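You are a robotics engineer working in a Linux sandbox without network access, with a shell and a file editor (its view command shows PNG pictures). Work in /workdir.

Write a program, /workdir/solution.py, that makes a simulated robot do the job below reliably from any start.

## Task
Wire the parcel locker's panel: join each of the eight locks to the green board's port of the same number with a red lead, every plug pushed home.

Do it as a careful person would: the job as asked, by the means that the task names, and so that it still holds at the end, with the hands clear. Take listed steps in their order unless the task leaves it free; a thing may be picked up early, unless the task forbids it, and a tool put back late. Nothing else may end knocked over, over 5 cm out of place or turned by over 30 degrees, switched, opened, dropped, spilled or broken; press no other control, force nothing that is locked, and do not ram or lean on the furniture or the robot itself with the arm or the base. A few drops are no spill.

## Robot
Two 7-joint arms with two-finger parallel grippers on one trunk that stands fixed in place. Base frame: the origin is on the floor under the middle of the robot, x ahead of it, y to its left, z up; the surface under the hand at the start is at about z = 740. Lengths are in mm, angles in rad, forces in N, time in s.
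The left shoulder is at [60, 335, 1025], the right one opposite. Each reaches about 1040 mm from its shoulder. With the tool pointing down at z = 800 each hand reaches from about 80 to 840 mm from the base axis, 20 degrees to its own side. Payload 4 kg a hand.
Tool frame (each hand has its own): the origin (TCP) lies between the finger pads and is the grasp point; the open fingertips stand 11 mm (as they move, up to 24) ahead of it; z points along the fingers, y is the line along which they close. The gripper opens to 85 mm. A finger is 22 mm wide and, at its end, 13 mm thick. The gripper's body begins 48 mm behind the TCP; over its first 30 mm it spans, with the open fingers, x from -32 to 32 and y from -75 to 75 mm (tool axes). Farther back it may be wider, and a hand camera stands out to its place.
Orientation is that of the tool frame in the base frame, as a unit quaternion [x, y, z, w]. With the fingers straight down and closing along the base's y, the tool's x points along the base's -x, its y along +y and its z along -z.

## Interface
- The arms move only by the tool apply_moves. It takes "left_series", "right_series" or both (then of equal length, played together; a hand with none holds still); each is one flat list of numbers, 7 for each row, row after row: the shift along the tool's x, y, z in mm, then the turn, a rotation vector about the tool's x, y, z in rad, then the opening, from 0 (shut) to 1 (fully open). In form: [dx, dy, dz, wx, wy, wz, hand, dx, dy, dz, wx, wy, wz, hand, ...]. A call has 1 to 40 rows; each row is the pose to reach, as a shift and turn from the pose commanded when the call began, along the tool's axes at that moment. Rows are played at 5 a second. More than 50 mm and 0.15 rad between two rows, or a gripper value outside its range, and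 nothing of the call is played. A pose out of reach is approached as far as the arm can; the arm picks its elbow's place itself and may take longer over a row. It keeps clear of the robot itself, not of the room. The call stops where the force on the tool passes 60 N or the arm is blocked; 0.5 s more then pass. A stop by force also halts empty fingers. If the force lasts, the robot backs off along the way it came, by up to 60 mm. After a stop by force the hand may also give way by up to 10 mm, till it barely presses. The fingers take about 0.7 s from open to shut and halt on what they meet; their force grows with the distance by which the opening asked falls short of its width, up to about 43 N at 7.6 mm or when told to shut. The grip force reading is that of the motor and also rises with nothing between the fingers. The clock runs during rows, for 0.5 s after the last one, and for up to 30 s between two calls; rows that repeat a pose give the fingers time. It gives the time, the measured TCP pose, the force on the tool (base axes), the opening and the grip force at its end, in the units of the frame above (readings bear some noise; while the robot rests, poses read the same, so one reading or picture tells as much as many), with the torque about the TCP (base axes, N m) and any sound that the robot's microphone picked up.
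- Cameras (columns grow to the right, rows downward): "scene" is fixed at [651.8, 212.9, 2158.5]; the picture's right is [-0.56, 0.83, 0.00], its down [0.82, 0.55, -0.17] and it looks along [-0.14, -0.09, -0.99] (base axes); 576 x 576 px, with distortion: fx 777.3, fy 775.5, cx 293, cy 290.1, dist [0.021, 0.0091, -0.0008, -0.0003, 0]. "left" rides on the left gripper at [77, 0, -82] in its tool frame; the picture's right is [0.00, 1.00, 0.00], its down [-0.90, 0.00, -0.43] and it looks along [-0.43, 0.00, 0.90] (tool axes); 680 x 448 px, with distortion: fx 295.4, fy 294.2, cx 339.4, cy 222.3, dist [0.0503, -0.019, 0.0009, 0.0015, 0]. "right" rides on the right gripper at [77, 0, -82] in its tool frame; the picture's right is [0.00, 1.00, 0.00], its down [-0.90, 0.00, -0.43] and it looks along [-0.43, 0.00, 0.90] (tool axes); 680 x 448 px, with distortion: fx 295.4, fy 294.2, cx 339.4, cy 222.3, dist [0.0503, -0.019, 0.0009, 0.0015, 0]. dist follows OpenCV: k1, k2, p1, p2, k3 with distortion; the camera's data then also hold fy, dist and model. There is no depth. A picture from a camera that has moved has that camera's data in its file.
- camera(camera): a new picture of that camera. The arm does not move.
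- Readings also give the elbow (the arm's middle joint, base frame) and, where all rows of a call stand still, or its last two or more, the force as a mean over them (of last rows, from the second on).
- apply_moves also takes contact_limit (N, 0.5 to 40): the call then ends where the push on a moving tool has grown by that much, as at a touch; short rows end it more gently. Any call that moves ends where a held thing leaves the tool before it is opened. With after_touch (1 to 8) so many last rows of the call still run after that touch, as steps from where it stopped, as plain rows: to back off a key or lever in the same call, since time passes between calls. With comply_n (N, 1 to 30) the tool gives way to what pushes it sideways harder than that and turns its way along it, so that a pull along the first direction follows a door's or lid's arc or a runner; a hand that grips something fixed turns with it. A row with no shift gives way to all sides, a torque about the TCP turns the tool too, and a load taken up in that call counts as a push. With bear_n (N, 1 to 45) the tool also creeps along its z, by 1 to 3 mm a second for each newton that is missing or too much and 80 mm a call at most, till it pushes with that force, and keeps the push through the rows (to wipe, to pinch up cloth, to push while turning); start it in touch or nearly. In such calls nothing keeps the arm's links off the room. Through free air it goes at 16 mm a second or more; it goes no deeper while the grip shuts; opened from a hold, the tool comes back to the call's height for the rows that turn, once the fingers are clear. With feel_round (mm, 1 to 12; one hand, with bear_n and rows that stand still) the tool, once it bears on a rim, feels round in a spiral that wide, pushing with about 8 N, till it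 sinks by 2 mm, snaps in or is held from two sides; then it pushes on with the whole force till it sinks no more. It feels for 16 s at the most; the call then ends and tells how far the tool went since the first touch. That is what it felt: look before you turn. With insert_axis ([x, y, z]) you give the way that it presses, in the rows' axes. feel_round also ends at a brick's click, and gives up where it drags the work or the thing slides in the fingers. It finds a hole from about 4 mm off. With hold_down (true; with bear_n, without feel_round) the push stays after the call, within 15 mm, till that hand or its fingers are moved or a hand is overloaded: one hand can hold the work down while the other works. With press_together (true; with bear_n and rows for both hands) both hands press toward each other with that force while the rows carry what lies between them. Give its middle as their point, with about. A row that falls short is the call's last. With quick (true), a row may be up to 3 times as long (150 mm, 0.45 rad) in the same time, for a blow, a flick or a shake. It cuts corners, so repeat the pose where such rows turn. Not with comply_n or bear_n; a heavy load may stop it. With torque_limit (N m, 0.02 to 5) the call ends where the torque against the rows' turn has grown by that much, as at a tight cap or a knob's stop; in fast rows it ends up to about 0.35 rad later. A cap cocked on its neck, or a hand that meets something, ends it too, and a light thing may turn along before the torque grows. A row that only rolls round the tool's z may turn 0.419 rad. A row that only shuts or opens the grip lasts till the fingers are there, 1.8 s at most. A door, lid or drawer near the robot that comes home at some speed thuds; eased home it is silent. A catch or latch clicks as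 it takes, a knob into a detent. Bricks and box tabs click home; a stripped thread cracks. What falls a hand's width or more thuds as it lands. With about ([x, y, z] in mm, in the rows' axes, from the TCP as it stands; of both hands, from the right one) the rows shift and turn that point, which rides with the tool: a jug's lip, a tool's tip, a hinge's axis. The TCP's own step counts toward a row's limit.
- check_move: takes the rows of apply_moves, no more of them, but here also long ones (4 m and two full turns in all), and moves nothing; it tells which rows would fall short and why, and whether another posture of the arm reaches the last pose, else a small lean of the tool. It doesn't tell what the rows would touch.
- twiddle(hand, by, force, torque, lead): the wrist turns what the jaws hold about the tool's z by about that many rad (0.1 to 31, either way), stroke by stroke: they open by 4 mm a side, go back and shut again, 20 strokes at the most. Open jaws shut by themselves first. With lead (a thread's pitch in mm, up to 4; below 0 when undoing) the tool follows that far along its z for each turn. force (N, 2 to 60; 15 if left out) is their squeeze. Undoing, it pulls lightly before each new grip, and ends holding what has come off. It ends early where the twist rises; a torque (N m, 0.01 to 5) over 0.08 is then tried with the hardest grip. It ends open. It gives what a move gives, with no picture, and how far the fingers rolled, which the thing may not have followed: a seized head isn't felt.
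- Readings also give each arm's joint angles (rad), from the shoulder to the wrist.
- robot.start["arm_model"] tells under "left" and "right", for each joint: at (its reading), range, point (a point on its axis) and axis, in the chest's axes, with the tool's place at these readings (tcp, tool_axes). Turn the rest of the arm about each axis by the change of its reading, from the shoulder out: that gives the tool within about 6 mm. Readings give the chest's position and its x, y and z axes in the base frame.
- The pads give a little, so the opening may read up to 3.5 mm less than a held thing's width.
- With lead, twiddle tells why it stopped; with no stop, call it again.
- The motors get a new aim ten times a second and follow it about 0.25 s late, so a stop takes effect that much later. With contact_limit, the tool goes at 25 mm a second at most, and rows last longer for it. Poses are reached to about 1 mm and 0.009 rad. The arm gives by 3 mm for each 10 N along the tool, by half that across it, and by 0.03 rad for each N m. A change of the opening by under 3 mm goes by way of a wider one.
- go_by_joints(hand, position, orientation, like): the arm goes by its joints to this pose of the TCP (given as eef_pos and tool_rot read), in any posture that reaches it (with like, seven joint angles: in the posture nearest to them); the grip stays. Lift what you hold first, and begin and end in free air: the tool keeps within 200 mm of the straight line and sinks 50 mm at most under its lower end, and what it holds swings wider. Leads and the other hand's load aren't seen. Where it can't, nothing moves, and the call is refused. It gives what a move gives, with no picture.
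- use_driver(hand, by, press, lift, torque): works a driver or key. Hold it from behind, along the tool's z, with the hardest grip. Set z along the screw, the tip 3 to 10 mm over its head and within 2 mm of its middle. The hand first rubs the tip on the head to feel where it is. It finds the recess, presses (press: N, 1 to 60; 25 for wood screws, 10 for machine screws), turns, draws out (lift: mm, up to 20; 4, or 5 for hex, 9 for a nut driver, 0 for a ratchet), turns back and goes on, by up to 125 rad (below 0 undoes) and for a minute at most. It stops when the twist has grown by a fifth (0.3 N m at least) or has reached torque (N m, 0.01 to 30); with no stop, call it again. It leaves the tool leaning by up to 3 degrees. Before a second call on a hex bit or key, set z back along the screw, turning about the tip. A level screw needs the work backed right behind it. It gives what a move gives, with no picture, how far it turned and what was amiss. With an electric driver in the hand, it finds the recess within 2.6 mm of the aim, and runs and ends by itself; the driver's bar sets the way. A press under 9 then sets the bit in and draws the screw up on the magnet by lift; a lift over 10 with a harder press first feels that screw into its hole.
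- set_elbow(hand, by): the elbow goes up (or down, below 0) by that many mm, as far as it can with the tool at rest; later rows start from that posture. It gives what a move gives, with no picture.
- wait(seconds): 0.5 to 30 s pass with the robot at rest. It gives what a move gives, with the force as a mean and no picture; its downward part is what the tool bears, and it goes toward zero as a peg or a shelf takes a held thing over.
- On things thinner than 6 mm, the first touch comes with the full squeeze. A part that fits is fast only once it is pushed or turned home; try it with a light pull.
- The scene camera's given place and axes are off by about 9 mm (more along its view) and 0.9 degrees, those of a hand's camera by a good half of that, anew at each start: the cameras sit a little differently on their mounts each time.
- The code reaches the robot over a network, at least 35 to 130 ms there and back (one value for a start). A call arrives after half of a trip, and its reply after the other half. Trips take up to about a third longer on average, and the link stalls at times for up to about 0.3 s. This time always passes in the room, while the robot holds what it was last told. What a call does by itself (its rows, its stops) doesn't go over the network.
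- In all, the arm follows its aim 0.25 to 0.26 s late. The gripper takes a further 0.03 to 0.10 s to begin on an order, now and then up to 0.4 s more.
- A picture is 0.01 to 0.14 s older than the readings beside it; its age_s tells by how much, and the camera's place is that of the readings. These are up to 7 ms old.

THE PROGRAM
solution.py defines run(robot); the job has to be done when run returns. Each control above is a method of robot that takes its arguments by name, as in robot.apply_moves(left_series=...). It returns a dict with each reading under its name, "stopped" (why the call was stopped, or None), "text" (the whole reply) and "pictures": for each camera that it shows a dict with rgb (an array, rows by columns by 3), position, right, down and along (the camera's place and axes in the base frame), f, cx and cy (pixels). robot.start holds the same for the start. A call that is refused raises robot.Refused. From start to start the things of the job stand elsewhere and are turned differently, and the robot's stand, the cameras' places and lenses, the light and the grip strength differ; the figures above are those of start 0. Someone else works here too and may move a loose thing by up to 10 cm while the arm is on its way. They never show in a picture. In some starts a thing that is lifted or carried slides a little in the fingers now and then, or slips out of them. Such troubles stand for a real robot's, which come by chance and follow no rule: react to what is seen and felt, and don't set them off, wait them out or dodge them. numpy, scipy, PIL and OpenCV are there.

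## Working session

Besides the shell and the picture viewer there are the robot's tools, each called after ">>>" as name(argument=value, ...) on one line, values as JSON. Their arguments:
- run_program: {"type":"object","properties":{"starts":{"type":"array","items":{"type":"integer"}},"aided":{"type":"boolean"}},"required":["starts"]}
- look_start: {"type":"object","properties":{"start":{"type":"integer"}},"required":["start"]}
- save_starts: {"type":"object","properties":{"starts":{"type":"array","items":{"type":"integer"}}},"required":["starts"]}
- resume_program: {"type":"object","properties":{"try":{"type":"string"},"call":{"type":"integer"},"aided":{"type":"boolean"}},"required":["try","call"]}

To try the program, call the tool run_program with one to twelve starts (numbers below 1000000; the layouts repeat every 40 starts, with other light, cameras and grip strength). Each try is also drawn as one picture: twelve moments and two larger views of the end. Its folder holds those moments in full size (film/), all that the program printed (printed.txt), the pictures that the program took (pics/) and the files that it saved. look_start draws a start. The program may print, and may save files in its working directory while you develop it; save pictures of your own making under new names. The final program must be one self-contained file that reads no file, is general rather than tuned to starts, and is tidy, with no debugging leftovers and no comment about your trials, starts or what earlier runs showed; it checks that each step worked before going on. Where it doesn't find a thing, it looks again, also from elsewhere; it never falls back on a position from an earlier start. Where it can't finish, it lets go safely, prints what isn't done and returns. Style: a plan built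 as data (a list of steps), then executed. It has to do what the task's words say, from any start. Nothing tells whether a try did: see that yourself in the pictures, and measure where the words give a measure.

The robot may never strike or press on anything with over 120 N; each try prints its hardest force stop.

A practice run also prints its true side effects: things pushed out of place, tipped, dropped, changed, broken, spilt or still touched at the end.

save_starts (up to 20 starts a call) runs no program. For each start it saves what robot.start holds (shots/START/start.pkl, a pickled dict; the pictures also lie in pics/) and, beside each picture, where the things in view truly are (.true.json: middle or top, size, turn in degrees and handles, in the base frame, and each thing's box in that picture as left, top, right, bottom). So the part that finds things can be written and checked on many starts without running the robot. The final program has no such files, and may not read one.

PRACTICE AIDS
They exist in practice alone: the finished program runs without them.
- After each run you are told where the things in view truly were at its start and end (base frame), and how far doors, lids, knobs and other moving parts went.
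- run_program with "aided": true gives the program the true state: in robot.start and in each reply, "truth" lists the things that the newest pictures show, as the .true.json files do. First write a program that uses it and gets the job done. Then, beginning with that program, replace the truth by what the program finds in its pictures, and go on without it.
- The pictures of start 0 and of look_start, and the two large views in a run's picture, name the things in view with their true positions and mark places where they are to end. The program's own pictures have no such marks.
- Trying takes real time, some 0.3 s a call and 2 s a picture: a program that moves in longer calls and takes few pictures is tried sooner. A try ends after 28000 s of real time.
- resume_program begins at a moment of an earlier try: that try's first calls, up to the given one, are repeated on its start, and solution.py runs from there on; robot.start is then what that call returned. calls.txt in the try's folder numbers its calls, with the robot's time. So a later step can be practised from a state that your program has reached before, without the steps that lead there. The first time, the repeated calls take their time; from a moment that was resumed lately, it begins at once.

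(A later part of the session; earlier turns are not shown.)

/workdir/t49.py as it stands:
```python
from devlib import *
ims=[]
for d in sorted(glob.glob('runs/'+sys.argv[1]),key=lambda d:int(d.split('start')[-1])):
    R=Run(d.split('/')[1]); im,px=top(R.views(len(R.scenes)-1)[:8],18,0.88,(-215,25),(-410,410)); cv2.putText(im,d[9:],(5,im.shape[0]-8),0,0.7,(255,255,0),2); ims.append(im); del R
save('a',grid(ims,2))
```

```bash
cd /workdir; python3 - <<'E'
import re
for r in ('198','38','78'):
    T=open(f'runs/029_start{r}/dev.txt').read()
    print('=====',r)
    for b in T.split('\nTAKE ')[1:]:
        b=b.split('\nSCENE')[0]
        if 'TROUBLE' in b or 'CABLE' in b.split('\n')[0]:
            for l in b.split('\n'): print(re.sub(r' r \[[^\]]*\]| t=[\d.]+|in row \d+ \(\w+ hand\): the force on the tool changed.*','',l)[:150])
            print()
E
```

```text
===== 198
c499 15 CABLE [ -90.  -111.7    5.4] hd 36 pt -2 cost 4.2 risk 4.2 r yaw 36 tilt 6 sh 0.0 side 0 open 16 [-12.  24.]
  c501 e [-0.9  0.4 -1.6] F [ 0.4  0.2 -0.8] o 2.8 0.2 
  c502 e [ 0.3 -1.5 -0.9] F [-1.5  1.   0.5] o 16.5 0.0 
  c503 e [0. 0. 0.] F [-0.8  0.3  0.8] o 16.5 0.1 stopped 
  c504 e [-0.  -0.3  0. ] F [ 1.3 -0.3  2.3] o 0.0 21.8 
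TROUBLE c504 the fingers did not get just what they went for
  c505 e [-0.  -0.1  0.1] F [-0.7  1.2  0.3] o 21.7 0.0 
  c506 e [ 0.7 -0.7  1.4] F [ 0.4 -0.3  0.2] o 21.7 0.0 

c522 15 CABLE [ -74.3 -114.4    6. ] hd 33 pt 3 cost 6.4 risk 6.3 r yaw 33 tilt 6 sh 0.0 side 0 open 16 [-18.  18.]
  c524 e [0.7 0.3 2.3] F [ 0.2 -0.1  0. ] o 2.9 0.0 
  c525 e [0.9 1.7 1.2] F [-2.2  0.7  0. ] o 15.3 0.1 
  c526 e [0. 0. 0.] F [-0.9  0.9  1.5] o 15.5 0.0 stopped 
  c527 e [-1.1 -0.3 -0.2] F [-0.3 -0.5  0.1] o 4.9 0.1 
  c528 e [0. 0. 0.] F [-0.5  0.3  1.1] o 4.9 0.0 stopped 
  c529 e [ 0.1  0.6 -0.2] F [-0.1 -0.7  0.3] o 0.2 24.3 
TROUBLE c529 the fingers did not get just what they went for
  c530 e [-0.2  0.8  0.1] F [-1.7  0.8  0.5] o 21.5 0.1 
  c531 e [-0.8 -1.7  0.4] F [-1.  0.  0.] o 21.9 0.1 

c547 15 CABLE [ -74.5 -123.1    4.4] hd 36 pt 4 cost 5.7 risk 5.6 r yaw 36 tilt 6 sh 0.0 side 0 open 16 [-18.  12.]
  c549 e [-1.7 -1.2  0.5] F [-0.4 -0.1 -0.2] o 3.2 0.0 
  c550 e [-1.5 -0.8  0.9] F [-1.1  0.6  0.1] o 16.2 0.0 
  c551 e [0. 0. 0.] F [-1.2  0.9  1.9] o 16.2 0.0 stopped 
  c552 e [ 0.8 -1.5 -0.1] F [-0.1  0.1  2. ] o 6.0 0.3 
  c553 e [0. 0. 0.] F [-0.  -0.6  2.9] o 6.0 0.0 stopped 
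  c554 e [-0.6  0.8 -0.5] F [ 0.8 -0.6  1.5] o 0.0 25.1 
TROUBLE c554 the fingers did not get just what they went for
  c555 e [-0.7  1.2 -0.2] F [-0.8  2.9  1. ] o 21.7 0.1 
  c556 e [ 0.3 -0.1 -0.8] F [-0.3 -1.1  0.1] o 22.2 0.0 

c572 15 CABLE [ -89.9 -134.8    3.8] hd 35 pt 4 cost 14.3 risk 13.8 r yaw 35 tilt 6 sh 0.0 side 4 open 12 [-6. 12.]
  c574 e [-0.5  1.9 -0.8] F [ 0.1  0.6 -0.1] o 1.6 0.1 
  c575 e [0.  0.9 0.2] F [-0.8  1.  -0.2] o 11.8 0.0 
  c576 e [0. 0. 0.] F [-0.7 -0.3  1.1] o 11.1 0.0 stopped 
  c577 e [-0.1 -0.1  0.2] F [-0.6  0.3  0.2] o 4.8 0.0 
  c578 e [0. 0. 0.] F [-0.8  0.   1.3] o 4.8 0.1 stopped 
  c579 e [-0.1 -0.1  0.1] F [-0.3 -0.7  0.5] o 0.2 24.8 
TROUBLE c579 the fingers did not get just what they went for
  c580 e [-0.4  0.5  0.1] F [1.1 1.4 1.4] o 21.5 0.0 
  c581 e [-0.6  0.8 -0.6] F [ 0.1 -0.3  1.2] o 21.7 0.1 

c597 15 CABLE [-102.7 -145.9    3.7] hd 35 pt -2 cost 15.4 risk 14.8 r yaw 35 tilt 6 sh 0.0 side -4 open 20 [-6. 24.]
  c599 e [-1.   1.5 -2.7] F [ 0.1 -0.2  0.4] o 1.3 0.0 
  c600 e [-0.4  1.6 -1.1] F [0.  0.9 0.2] o 20.0 0.1 
  c601 e [0. 0. 0.] F [-0.3  0.1  1. ] o 20.0 0.0 stopped 
  c602 e [ 1. -0.  0.] F [ 0.3  0.3 -0.6] o 4.6 29.9 
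  c603 e [ 0.4 -1.3 -0.8] F [ 0.4 -1.3 -0.7] o 4.6 30.0 
DRAW [-85.8  40.7   0. ] [-112.5  -77.3    6. ]
  c604 e [0. 0. 0.] F [ 1.8 -0.   0. ] o 4.6 29.6 stopped in row 10 (right hand): the force on the tool change q [ 0.1  0.9 -0.7  1.6 -2.3 -0.8 -0.5]
  c605 e [-1.1 -0.8 -1. ] F [ 0.1  0.1 -0.8] o 22.5 0.7 
  c606 e [-0.4  0.7 -0.5] F [0.  0.6 0.3] o 22.5 0.0 

c622 15  [-46.4 -70.    6.5] hd 42 pt -2 cost 11.3 risk 8.6 r yaw 18 tilt 6 sh -7.5 side 2 open 30 [-12.   6.]
  pic 206 right
  c626 e [-4.1 -0.8 -0.2] F [0.2 0.7 0.6] o 3.0 0.1 
  c627 e [-4.9  2.6 -1.1] F [-2.6  3.5 -0.4] o 29.3 0.1 
  c628 e [0. 0. 0.] F [-3.1  1.5  1.7] o 29.8 0.1 stopped 
TROUBLE c628 a finger landed on something
  c629 e [0. 0. 0.] F [-2.4  1.2  1.1] o 29.8 0.2 
  c630 e [0. 0. 0.] F [-1.8  1.3 -0.7] o 29.3 0.0 stopped 
  c631 e [ 0.8 -0.8  0.5] F [-0.1  0.1 -0.1] o 29.7 0.0 
  c632 e [-0.1 -1.3  1.8] F [ 0.4  0.3 -0.6] o 30.0 0.0 

c648 15 CABLE [ -81.1 -101.2    6.2] hd 42 pt -2 cost 1.6 risk 1.5 r yaw 42 tilt 6 sh 0.0 side 0 open 16 [-6.  6.]
  c650 e [ 0.7 -1.9  1.3] F [-0.5 -0.3  0.7] o 1.3 0.1 
  c651 e [ 0.7 -1.4  2.6] F [-0.1  0.3  0.3] o 16.1 0.0 
  c652 e [0. 0. 0.] F [-0.7  0.9  1.5] o 16.1 0.1 stopped 
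  c653 e [0.4 0.9 0.3] F [-0.6 -0.8  1. ] o 6.3 0.3 
  c654 e [0. 0. 0.] F [-1.1 -0.2  1.6] o 6.1 0.0 stopped 
  c655 e [ 1.  -1.2 -0.1] F [1.1 0.5 2.8] o 0.1 22.8 
TROUBLE c655 the fingers did not get just what they went for
  c656 e [ 0.8 -0.8 -0.5] F [-0.5  1.6  1.9] o 21.9 0.1 
  c657 e [ 1.1 -1.4 -0.3] F [ 0.7 -0.6 -0.4] o 21.9 0.1 

c673 15 CABLE [ -76.7 -102.9    6.7] hd 42 pt 10 cost 2.7 risk 2.6 r yaw 42 tilt 6 sh 0.0 side 0 open 16 [-12.   6.]
  c675 e [-1.2  0.4 -1.9] F [0.1 0.5 1.6] o 2.5 0.0 
  c676 e [-0.2 -1.5 -1. ] F [-1.3  0.7  0.2] o 16.5 0.0 
  c677 e [0. 0. 0.] F [-0.3 -0.3  2.1] o 16.5 0.1 stopped 
  c678 e [ 0.8 -0.6  0. ] F [ 1.1 -0.3  2.1] o 4.8 0.6 
  c679 e [0. 0. 0.] F [ 1.2 -0.6  3.5] o 4.8 0.1 stopped 
  c680 e [-0.4 -0.2 -0.1] F [-0.2 -0.2  0. ] o 0.2 24.9 
TROUBLE c680 the fingers did not get just what they went for
  c681 e [-0.8  1.  -0.3] F [0.3 0.5 2.3] o 21.4 0.1 
  c682 e [ 0.7  0.4 -0.6] F [ 0.2  0.6 -0.5] o 21.9 0.2 
  c691 l [-89.2 120.5 159.9] e [0. 0. 0.] F [-0.2  0.4 -0.1] o 85.3 0.1 fell short q [-0.1  0.9 -0.8  1.3 -2.5 -1.2 -0.8]
  c691 e [0. 0. 0.] F [ 1.   0.2 -0.1] o 85.2 0.1 fell short q [-0.3  0.8 -0.7  1.4 -2.7 -1.1 -0.4]

c698 15 CABLE [-160.8 -168.1    2.2] hd 36 pt 4 cost 12.1 risk 12.0 r yaw 36 tilt 6 sh 0.0 side 0 open 16 
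  c700 e [-1.2  1.5  2.1] F [0.5 0.1 0. ] o 2.8 0.2 
  c701 e [-0.3  2.1  2.1] F [-0.5  0.7  0.3] o 15.6 0.1 
  c702 e [0. 0. 0.] F [-0.1 -0.4  1.3] o 15.6 0.0 stopped 
  c703 e [0.  0.  0.1] F [0.4 0.2 1.4] o 5.6 30.2 
TROUBLE c703 the fingers did not get just what they went for
  c704 e [0.  0.  0.1] F [-0.1 -0.6 -0.5] o 21.4 0.1 
  c705 e [-0.3 -0.6  1.2] F [-0.2 -0.7  0. ] o 21.4 0.1 

c721 15 CABLE [-118.8 -144.     1.1] hd 31 pt 0 cost 18.5 risk 18.4 r yaw 31 tilt 6 sh 0.0 side 0 open 20 [ 0. 24.]
  c723 e [-0.4 -1.1 -1.5] F [-0.7  0.5  0. ] o 1.3 0.0 
  c724 e [ 0.5 -2.  -0. ] F [0.7 0.6 1.1] o 20.3 0.0 
  c725 e [0. 0. 0.] F [-0.2 -0.1  1. ] o 20.3 0.1 stopped 
  c726 e [ 1.  -0.3  0.1] F [-0.5  0.2  0.3] o 4.9 29.7 
TROUBLE c726 the fingers did not get just what they went for
  c727 e [ 0.6 -1.2  0.2] F [-0.4 -0.2 -0.4] o 22.5 0.0 
  c728 e [ 0.5 -0.5  0.4] F [ 0.2  0.3 -0.3] o 22.5 0.1 

c744 15 CABLE [ -95.6 -125.8    3.9] hd 40 pt -2 cost 15.6 risk 15.0 r yaw 40 tilt 6 sh 0.0 side -4 open 20 [ 0. 24.]
  c746 e [-2.2  2.3 -0.4] F [ 0.4 -0.   0.2] o 0.8 0.0 
  c747 e [0.3 0.3 0.1] F [-0.3  1.3  0.1] o 20.1 0.0 
  c748 e [0. 0. 0.] F [-0.3  0.5  1.1] o 20.1 0.1 stopped 
  c749 e [-0.  -1.3 -0.2] F [ 0.7 -0.8  2. ] o 6.2 0.2 
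  c750 e [0. 0. 0.] F [0.6 0.5 1.4] o 6.1 0.0 stopped 
  c751 e [-0.1  0.6  0. ] F [ 0.4 -0.7  1. ] o 0.0 23.2 
TROUBLE c751 the fingers did not get just what they went for
  c752 e [-0.3  1.3  0.2] F [1.3 1.4 2. ] o 21.5 0.1 
  c753 e [ 0.7  1.7 -0.2] F [-0.2 -0.1 -0.5] o 21.8 0.0 

c769 15 CABLE [ -69.6 -110.3    3.9] hd 38 pt 6 cost 6.3 risk 6.2 r yaw 38 tilt 6 sh 0.0 side 0 open 16 [-18.   6.]
  c771 e [-1.2  1.3 -0.3] F [-0.8  0.3  1.1] o 2.2 0.1 
  c772 e [-0.3  2.4 -0. ] F [-0.7  1.6  0.6] o 15.9 0.0 
  c773 e [0. 0. 0.] F [-1.4  0.3  1.9] o 15.9 0.1 stopped 
  c774 e [ 0.1 -0.2 -0.2] F [ 0.5 -2.1  2.9] o 6.0 0.6 
  c775 e [0. 0. 0.] F [-0.3 -0.6  2.8] o 6.0 0.2 stopped 
  c776 e [-0.7 -0.3 -0.3] F [ 0.5  0.8 -0.1] o 0.0 24.1 
TROUBLE c776 the fingers did not get just what they went for
  c777 e [-1.   0.  -0.1] F [-1.7  0.6 -0.4] o 21.8 0.0 
  c778 e [-1.  -0.4 -0.9] F [-0.5  0.6 -1.2] o 22.0 0.0 

c794 15 CABLE [-146.9 -165.9    5.9] hd 32 pt 4 cost 16.4 risk 16.2 r yaw 32 tilt 6 sh 0.0 side 0 open 12 
  c796 e [-1.9 -1.  -0. ] F [-0.8  0.4  0.4] o 1.1 0.1 
  c797 e [-1.4 -1.8 -0.4] F [-0.5  0.1  0. ] o 11.7 0.1 
  c798 e [0. 0. 0.] F [-0.8  1.   0.8] o 11.7 0.1 stopped 
  c799 e [-0.  -0.4  0.3] F [-0.4 -0.1  0.7] o 3.4 29.7 
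DRAW [-34.6  55.    0. ] [ -67.5 -111.5    6. ]
  c800 e [0. 0. 0.] F [ 2.8 -3.2  0.1] o 3.4 29.5 stopped in row 15 (right hand): the force on the tool change q [ 0.1  0.8 -0.6  1.7 -2.5 -0.7 -0.5]
  c801 e [-0.4  1.6 -0.1] F [ 0.3 -0.6 -1.5] o 22.5 0.1 
  c802 e [-1.7  1.6  0.1] F [ 0.4 -0.2 -0.7] o 22.5 0.0 

===== 38
c499 15 CABLE [ -75.1 -104.1    4.7] hd 32 pt 4 cost 7.2 risk 7.1 r yaw 32 tilt 6 sh 0.0 side 0 open 16 [-12.  24.]
  c501 e [ 0.8 -1.3 -1.6] F [0.1 0.5 0. ] o 2.1 0.0 
  c502 e [ 0.6 -2.5 -0.8] F [ 0.   0.8 -0.4] o 15.9 0.1 
  c503 e [0. 0. 0.] F [-0.3  0.9  1.1] o 16.4 0.2 stopped 
  c504 e [ 0.5  0.9 -0.1] F [ 0.5 -1.   0.7] o 0.0 15.0 
TROUBLE c504 the fingers did not get just what they went for
  c505 e [0.4 1.1 0.1] F [-0.6  1.  -0.1] o 21.4 0.1 
  c506 e [ 1.3  1.1 -0. ] F [ 0.6 -0.4  0.4] o 21.8 0.1 

c522 15 CABLE [ -73.8 -119.1    5.4] hd 36 pt 7 cost 9.6 risk 9.4 r yaw 36 tilt 6 sh 0.0 side 0 open 20 [-18.  12.]
  c524 e [1.9 1.9 0.1] F [ 0.4  0.1 -0.3] o 1.6 0.1 
  c525 e [1.  1.4 0.3] F [-1.9  1.3 -0.9] o 19.8 0.1 
  c526 e [0. 0. 0.] F [-0.6  1.   1.1] o 19.8 0.0 stopped 
  c527 e [ 0.2 -0.8  0. ] F [-0.3 -0.4 -0.4] o 6.3 0.1 
  c528 e [0. 0. 0.] F [-0.6 -0.1  0.4] o 6.3 0.1 stopped 
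  c529 e [-0.  -0.1  0. ] F [-0.1 -0.4  0.4] o 0.0 15.2 
TROUBLE c529 the fingers did not get just what they went for
  c530 e [-0.1  0.3  0.2] F [-1.2  1.8 -0.3] o 21.5 0.1 
  c531 e [ 1.2 -0.7 -0.5] F [ 0.5 -0.8 -0.5] o 21.9 0.0 

c547 15 CABLE [ -62.6 -115.9    5.4] hd 29 pt -1 cost 10.1 risk 10.1 r yaw 29 tilt 6 sh 0.0 side 0 open 16 [-24.  12.]
  c549 e [-0.3 -0.1 -1. ] F [ 1.   0.2 -0.1] o 2.2 0.1 
  c550 e [-2.9  1.2 -0.3] F [-2.5  1.4  0.7] o 15.6 0.0 
  c551 e [0. 0. 0.] F [-2.6  1.9  1.9] o 16.0 0.1 stopped 
  c552 e [ 1.2 -0.9 -0.8] F [-0.7 -1.9  2.1] o 5.9 0.2 
  c553 e [0. 0. 0.] F [-1.1 -0.1  1.6] o 5.9 0.0 stopped 
  c554 e [ 0.7 -0.   0. ] F [-0.5  0.2 -0.2] o 0.0 16.2 
TROUBLE c554 the fingers did not get just what they went for
  c555 e [-0.9  2.   0.5] F [-3.4  2.2  0.4] o 21.3 0.1 
  c556 e [0. 0. 0.] F [-2.8  0.   0.5] o 21.4 0.1 stopped 
  c557 e [ 1.2 -1.3 -1.4] F [ 0.5  0.2 -0.1] o 21.7 0.0 
  c558 e [ 0.3  0.3 -0.1] F [ 0.6  0.3 -0.1] o 21.7 0.0 

c574 15 CABLE [ -89.4 -140.6    6. ] hd 35 pt -1 cost 14.6 risk 14.1 r yaw 35 tilt 6 sh 0.0 side 4 open 12 [-6.  6.]
  c576 e [ 1.9  1.1 -1.4] F [-0.2  0.2  0.2] o 2.5 0.1 
  c577 e [ 2.2  1.2 -0.1] F [0.  0.4 0.6] o 12.4 0.0 
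  c578 e [0. 0. 0.] F [-0.4 -0.3  1.7] o 12.4 0.0 stopped 
  c579 e [-0.  -0.1  0.2] F [-0.1 -0.2 -0.3] o 4.7 0.4 
  c580 e [0. 0. 0.] F [-0.3 -0.4  0.7] o 4.3 0.1 stopped 
  c581 e [-0.  -0.1  0.3] F [ 0.   0.2 -0.2] o 2.3 20.0 
  c582 e [-0.3  0.4  0. ] F [-0.7 -0.2 -0.4] o 2.3 20.0 
DRAW [-58.8  27.7   0. ] [-88. -71.   6.]
  c583 e [ 0.  -0.6 -0.9] F [-0.4  0.9 -0.2] o 2.3 19.8 
  c584 e [-0.1 -0.5 -0.9] F [ 0.3 -0.5  1.1] o 22.2 0.1 
  c585 e [-0.8 -0.2 -1.5] F [ 0.3 -0.7  0.4] o 22.2 0.0 

===== 78
c189 14  [-129.2  -63.7    7.5] hd -67 pt -6 cost 1.0 risk 0.0 r yaw -67 tilt 10 sh -2.5 side 0 open 25 
  pic 66 right
  c193 e [-0.9 -0.4 -1.6] F [-0.1 -0.  -0.1] o 2.4 0.0 
  c194 e [-0.9 -0.8 -1.3] F [-0.1  0.8  0.4] o 25.7 0.1 
  c195 e [0. 0. 0.] F [ 0.1 -0.9  0.8] o 25.3 0.1 stopped 
  c196 e [0.1 0.1 0.4] F [-0.2  0.8  0.8] o 12.8 39.7 
  c197 e [ 0.2 -0.1 -0.3] F [0.1 0.  0.8] o 12.8 39.3 
  pic 67 right
INSERT ('port', 4) [-2.8  0.  20.4] [-98.4  -0.   17.9]
  c199 e [-0.  -0.1  0.3] F [-1.1 -0.6 -0.2] o 12.8 39.8 
  c200 e [-0.3  0.3  0.5] F [0.4 0.1 0.2] o 12.8 39.4 
  c201 e [0. 0. 0.] F [ 2.2  0.4 -1.4] o 12.8 39.8 stopped in row 11 (right hand): the force on the tool change q [ 0.4  1.2 -0.6  0.9 -2.4 -1.1 -0.9]
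  c202 e [-2.6  1.2 -0.7] F [-0.7  0.3 -0.3] o 12.8 40.1 
  c203 e [0. 0. 0.] F [-1.1 -0.  -0.3] o 12.8 39.7 stopped in row 1 (right hand): it sank and bears again, or i q [ 0.4  1.2 -0.6  0.7 -2.4 -1.3 -0.8]
   >> ['the right tool went since the first touch: [4.3, 0.1, 1.7]']
  c204 e [-0.2 -0.2 -0.2] F [-0.5 -0.  -1.2] o 12.8 39.5 
TROUBLE c204 the plug did not snap home
LAY_DOWN
  c205 e [ 0.3  0.4 -0.7] F [-0.2 -0.3 -0.4] o 12.8 40.1 
  c206 e [0. 0. 0.] F [0.4 1.  0.6] o 12.8 39.8 stopped 
  c207 e [0. 0. 0.] F [-0.3 -0.8 -0.7] o 22.3 0.0 
  c208 e [ 0.2 -0.3  1.1] F [-0.1  0.2 -0.1] o 22.3 0.1 
```

```bash
cd /workdir && ls -la && md5sum solution.py final_v8.py && wc -l final_v8.py && ls src src_v8 src_v9
```

```text
total 45636
drwxr-xr-x  20 agent agent     4096 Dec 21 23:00 .
drwxr-xr-x  22 root  root      4096 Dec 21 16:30 ..
drwxr-xr-x   2 agent agent     4096 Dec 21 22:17 __pycache__
-rw-r--r--   1 agent agent     1284 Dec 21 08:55 a.py
-rw-r--r--   1 agent agent      584 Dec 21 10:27 brief.sh
-rw-r--r--   1 agent agent       99 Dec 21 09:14 build.sh
-rw-r--r--   1 agent agent     1956 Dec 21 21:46 clean.py
-rw-r--r--   1 agent agent   545988 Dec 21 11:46 data2.pkl
-rw-r--r--   1 agent agent     1278 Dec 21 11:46 data2.py
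-rw-r--r--   1 agent agent     4347 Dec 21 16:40 dev.py
-rw-r--r--   1 agent agent     4691 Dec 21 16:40 devlib.py
-rw-r--r--   1 agent agent    85898 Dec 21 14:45 draws.pkl
-rw-r--r--   1 agent agent      144 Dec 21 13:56 ed.py
-rw-r--r--   1 agent agent     1047 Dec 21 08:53 exp.py
-rw-r--r--   1 agent agent    84731 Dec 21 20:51 final_v8.py
-rw-r--r--   1 agent agent      881 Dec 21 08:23 geo.py
-rw-r--r--   1 agent agent   233420 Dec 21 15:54 limA.pkl
-rw-r--r--   1 agent agent   195226 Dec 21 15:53 limB.pkl
-rw-r--r--   1 agent agent      522 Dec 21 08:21 mont.py
-rw-r--r--   1 agent agent      166 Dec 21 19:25 o0.txt
-rw-r--r--   1 agent agent      385 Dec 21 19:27 o1.txt
-rw-r--r--   1 agent agent       95 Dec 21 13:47 o2.txt
-rw-r--r--   1 agent agent     1889 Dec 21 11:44 odd.py
-rw-r--r--   1 agent agent     1236 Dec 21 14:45 p.py
-rw-r--r--   1 agent agent     6292 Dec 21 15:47 p1.py
-rw-r--r--   1 agent agent     2154 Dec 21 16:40 p2.py
drwxr-xr-x   2 agent agent     4096 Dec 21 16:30 pics
-rw-r--r--   1 agent agent 12768279 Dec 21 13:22 pix.pkl
drwxr-xr-x 141 agent agent     4096 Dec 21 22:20 runs
-rw-r--r--   1 agent agent    78523 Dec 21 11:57 seat.pkl
-rw-r--r--   1 agent agent 16805263 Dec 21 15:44 seatA.pkl
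-rw-r--r--   1 agent agent 15361927 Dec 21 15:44 seatB.pkl
-rw-r--r--   1 agent agent      324 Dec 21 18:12 seq.sh
drwxr-xr-x  42 agent agent     4096 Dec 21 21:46 shots
-rw-r--r--   1 agent agent      438 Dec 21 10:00 show.py
-rw-r--r--   1 agent agent      679 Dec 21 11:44 showg.py
-rw-r--r--   1 agent agent    89167 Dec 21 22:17 solution.py
drwxr-xr-x   2 agent agent     4096 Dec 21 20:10 src
drwxr-xr-x   2 agent agent     4096 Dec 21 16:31 src_old
drwxr-xr-x   2 agent agent     4096 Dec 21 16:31 src_v1
drwxr-xr-x   2 agent agent     4096 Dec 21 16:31 src_v2
drwxr-xr-x   2 agent agent     4096 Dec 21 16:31 src_v3
drwxr-xr-x   2 agent agent     4096 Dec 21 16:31 src_v4
drwxr-xr-x   2 agent agent     4096 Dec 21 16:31 src_v5
drwxr-xr-x   2 agent agent     4096 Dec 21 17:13 src_v6
drwxr-xr-x   2 agent agent     4096 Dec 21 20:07 src_v7
drwxr-xr-x   2 agent agent     4096 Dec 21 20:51 src_v8
drwxr-xr-x   2 agent agent     4096 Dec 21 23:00 src_v9
drwxr-xr-x   3 agent agent     4096 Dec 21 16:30 start0
-rw-r--r--   1 agent agent      356 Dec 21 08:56 t1.py
-rw-r--r--   1 agent agent      972 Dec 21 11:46 t10.py
-rw-r--r--   1 agent agent     2661 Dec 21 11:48 t11.py
-rw-r--r--   1 agent agent     1053 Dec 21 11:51 t12.py
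-rw-r--r--   1 agent agent      932 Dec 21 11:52 t13.py
-rw-r--r--   1 agent agent     1330 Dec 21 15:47 t14.py
-rw-r--r--   1 agent agent     1271 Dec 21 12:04 t15.py
-rw-r--r--   1 agent agent     1294 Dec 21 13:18 t16.py
-rw-r--r--   1 agent agent     1437 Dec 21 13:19 t17.py
-rw-r--r--   1 agent agent     2534 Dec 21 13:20 t18.py
-rw-r--r--   1 agent agent      661 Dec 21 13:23 t19.py
-rw-r--r--   1 agent agent      857 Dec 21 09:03 t2.py
-rw-r--r--   1 agent agent      231 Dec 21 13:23 t20.py
-rw-r--r--   1 agent agent     1409 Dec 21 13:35 t21.py
-rw-r--r--   1 agent agent      713 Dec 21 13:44 t22.py
-rw-r--r--   1 agent agent     1143 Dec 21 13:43 t23.py
-rw-r--r--   1 agent agent      359 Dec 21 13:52 t24.py
-rw-r--r--   1 agent agent      901 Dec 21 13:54 t25.py
-rw-r--r--   1 agent agent     1611 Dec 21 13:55 t26.py
-rw-r--r--   1 agent agent      728 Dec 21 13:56 t27.py
-rw-r--r--   1 agent agent      842 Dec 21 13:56 t28.py
-rw-r--r--   1 agent agent     1563 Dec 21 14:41 t29.py
-rw-r--r--   1 agent agent      770 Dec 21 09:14 t3.py
-rw-r--r--   1 agent agent      680 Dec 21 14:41 t30.py
-rw-r--r--   1 agent agent     1448 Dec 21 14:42 t31.py
-rw-r--r--   1 agent agent     1203 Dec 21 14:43 t32.py
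-rw-r--r--   1 agent agent      488 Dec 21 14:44 t33.py
-rw-r--r--   1 agent agent     1646 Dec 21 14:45 t34.py
-rw-r--r--   1 agent agent      576 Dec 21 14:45 t35.py
-rw-r--r--   1 agent agent      999 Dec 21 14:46 t36.py
-rw-r--r--   1 agent agent      846 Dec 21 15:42 t37.py
-rw-r--r--   1 agent agent      773 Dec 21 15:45 t38.py
-rw-r--r--   1 agent agent      924 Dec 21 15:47 t39.py
-rw-r--r--   1 agent agent      576 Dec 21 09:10 t4.py
-rw-r--r--   1 agent agent     1122 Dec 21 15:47 t40.py
-rw-r--r--   1 agent agent      742 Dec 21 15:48 t41.py
-rw-r--r--   1 agent agent      681 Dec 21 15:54 t42.py
-rw-r--r--   1 agent agent      769 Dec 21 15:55 t43.py
-rw-r--r--   1 agent agent     1071 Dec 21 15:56 t44.py
-rw-r--r--   1 agent agent      751 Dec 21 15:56 t45.py
-rw-r--r--   1 agent agent      731 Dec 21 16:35 t46.py
-rw-r--r--   1 agent agent      762 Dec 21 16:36 t47.py
-rw-r--r--   1 agent agent      746 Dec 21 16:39 t48.py
-rw-r--r--   1 agent agent      319 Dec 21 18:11 t49.py
-rw-r--r--   1 agent agent      778 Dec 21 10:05 t5.py
-rw-r--r--   1 agent agent      819 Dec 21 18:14 t50.py
-rw-r--r--   1 agent agent      237 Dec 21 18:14 t51.py
-rw-r--r--   1 agent agent     1118 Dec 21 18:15 t52.py
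-rw-r--r--   1 agent agent     1608 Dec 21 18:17 t53.py
-rw-r--r--   1 agent agent      763 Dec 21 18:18 t54.py
-rw-r--r--   1 agent agent     1401 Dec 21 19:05 t55.py
-rw-r--r--   1 agent agent     2474 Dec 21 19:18 t56.py
-rw-r--r--   1 agent agent     1406 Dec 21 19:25 t57.py
-rw-r--r--   1 agent agent      905 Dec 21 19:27 t58.py
-rw-r--r--   1 agent agent      852 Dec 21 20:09 t59.py
-rw-r--r--   1 agent agent     1084 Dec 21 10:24 t6.py
-rw-r--r--   1 agent agent      981 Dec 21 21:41 t60.py
-rw-r--r--   1 agent agent     1052 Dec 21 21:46 t61.py
-rw-r--r--   1 agent agent     1141 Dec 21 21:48 t62.py
-rw-r--r--   1 agent agent     1112 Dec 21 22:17 t63.py
-rw-r--r--   1 agent agent      700 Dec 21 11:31 t7.py
-rw-r--r--   1 agent agent      693 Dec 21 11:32 t8.py
-rw-r--r--   1 agent agent      943 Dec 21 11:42 t9.py
drwxr-xr-x   2 agent agent     4096 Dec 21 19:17 tr
drwxr-xr-x   2 agent agent     4096 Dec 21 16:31 v
-rw-r--r--   1 agent agent      899 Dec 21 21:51 x_38.py
-rw-r--r--   1 agent agent     1942 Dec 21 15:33 x_latch.py
-rw-r--r--   1 agent agent      304 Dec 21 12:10 x_off.py
-rw-r--r--   1 agent agent      167 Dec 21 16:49 x_resume.py
-rw-r--r--   1 agent agent      726 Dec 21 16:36 x_settle.py
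-rw-r--r--   1 agent agent      877 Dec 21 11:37 x_yaw.py
77e445bd28ff86aeacc6ecb1aa4dca53  solution.py
0650b61993b717ee66a975c3ec877f24  final_v8.py
1630 final_v8.py
src:
a_geom.py
b_panel.py
c_arms.py
d_plugs.py
e_cables.py
f_scene.py
g_grasp.py
h_plan.py
i_job.py

src_v8:
a_geom.py
b_panel.py
c_arms.py
d_plugs.py
e_cables.py
f_scene.py
g_grasp.py
h_plan.py
i_job.py

src_v9:
a_geom.py
b_panel.py
c_arms.py
d_plugs.py
e_cables.py
f_scene.py
g_grasp.py
h_plan.py
i_job.py
```

```bash
cd /workdir && cp final_v8.py solution.py && md5sum solution.py && python3 t49.py '029_start*' && ls runs | tail -30
```

```text
0650b61993b717ee66a975c3ec877f24  solution.py
025_start258
025_start259
025_start260
025_start261
025_start262
025_start264
025_start269
026_start30
026_start31
026_start32
026_start33
026_start34
026_start35
026_start36
026_start37
026_start38
026_start39
028_start38
029_start118
029_start158
029_start198
029_start286
029_start287
029_start299
029_start304
029_start309
029_start38
029_start76
029_start77
029_start78
```

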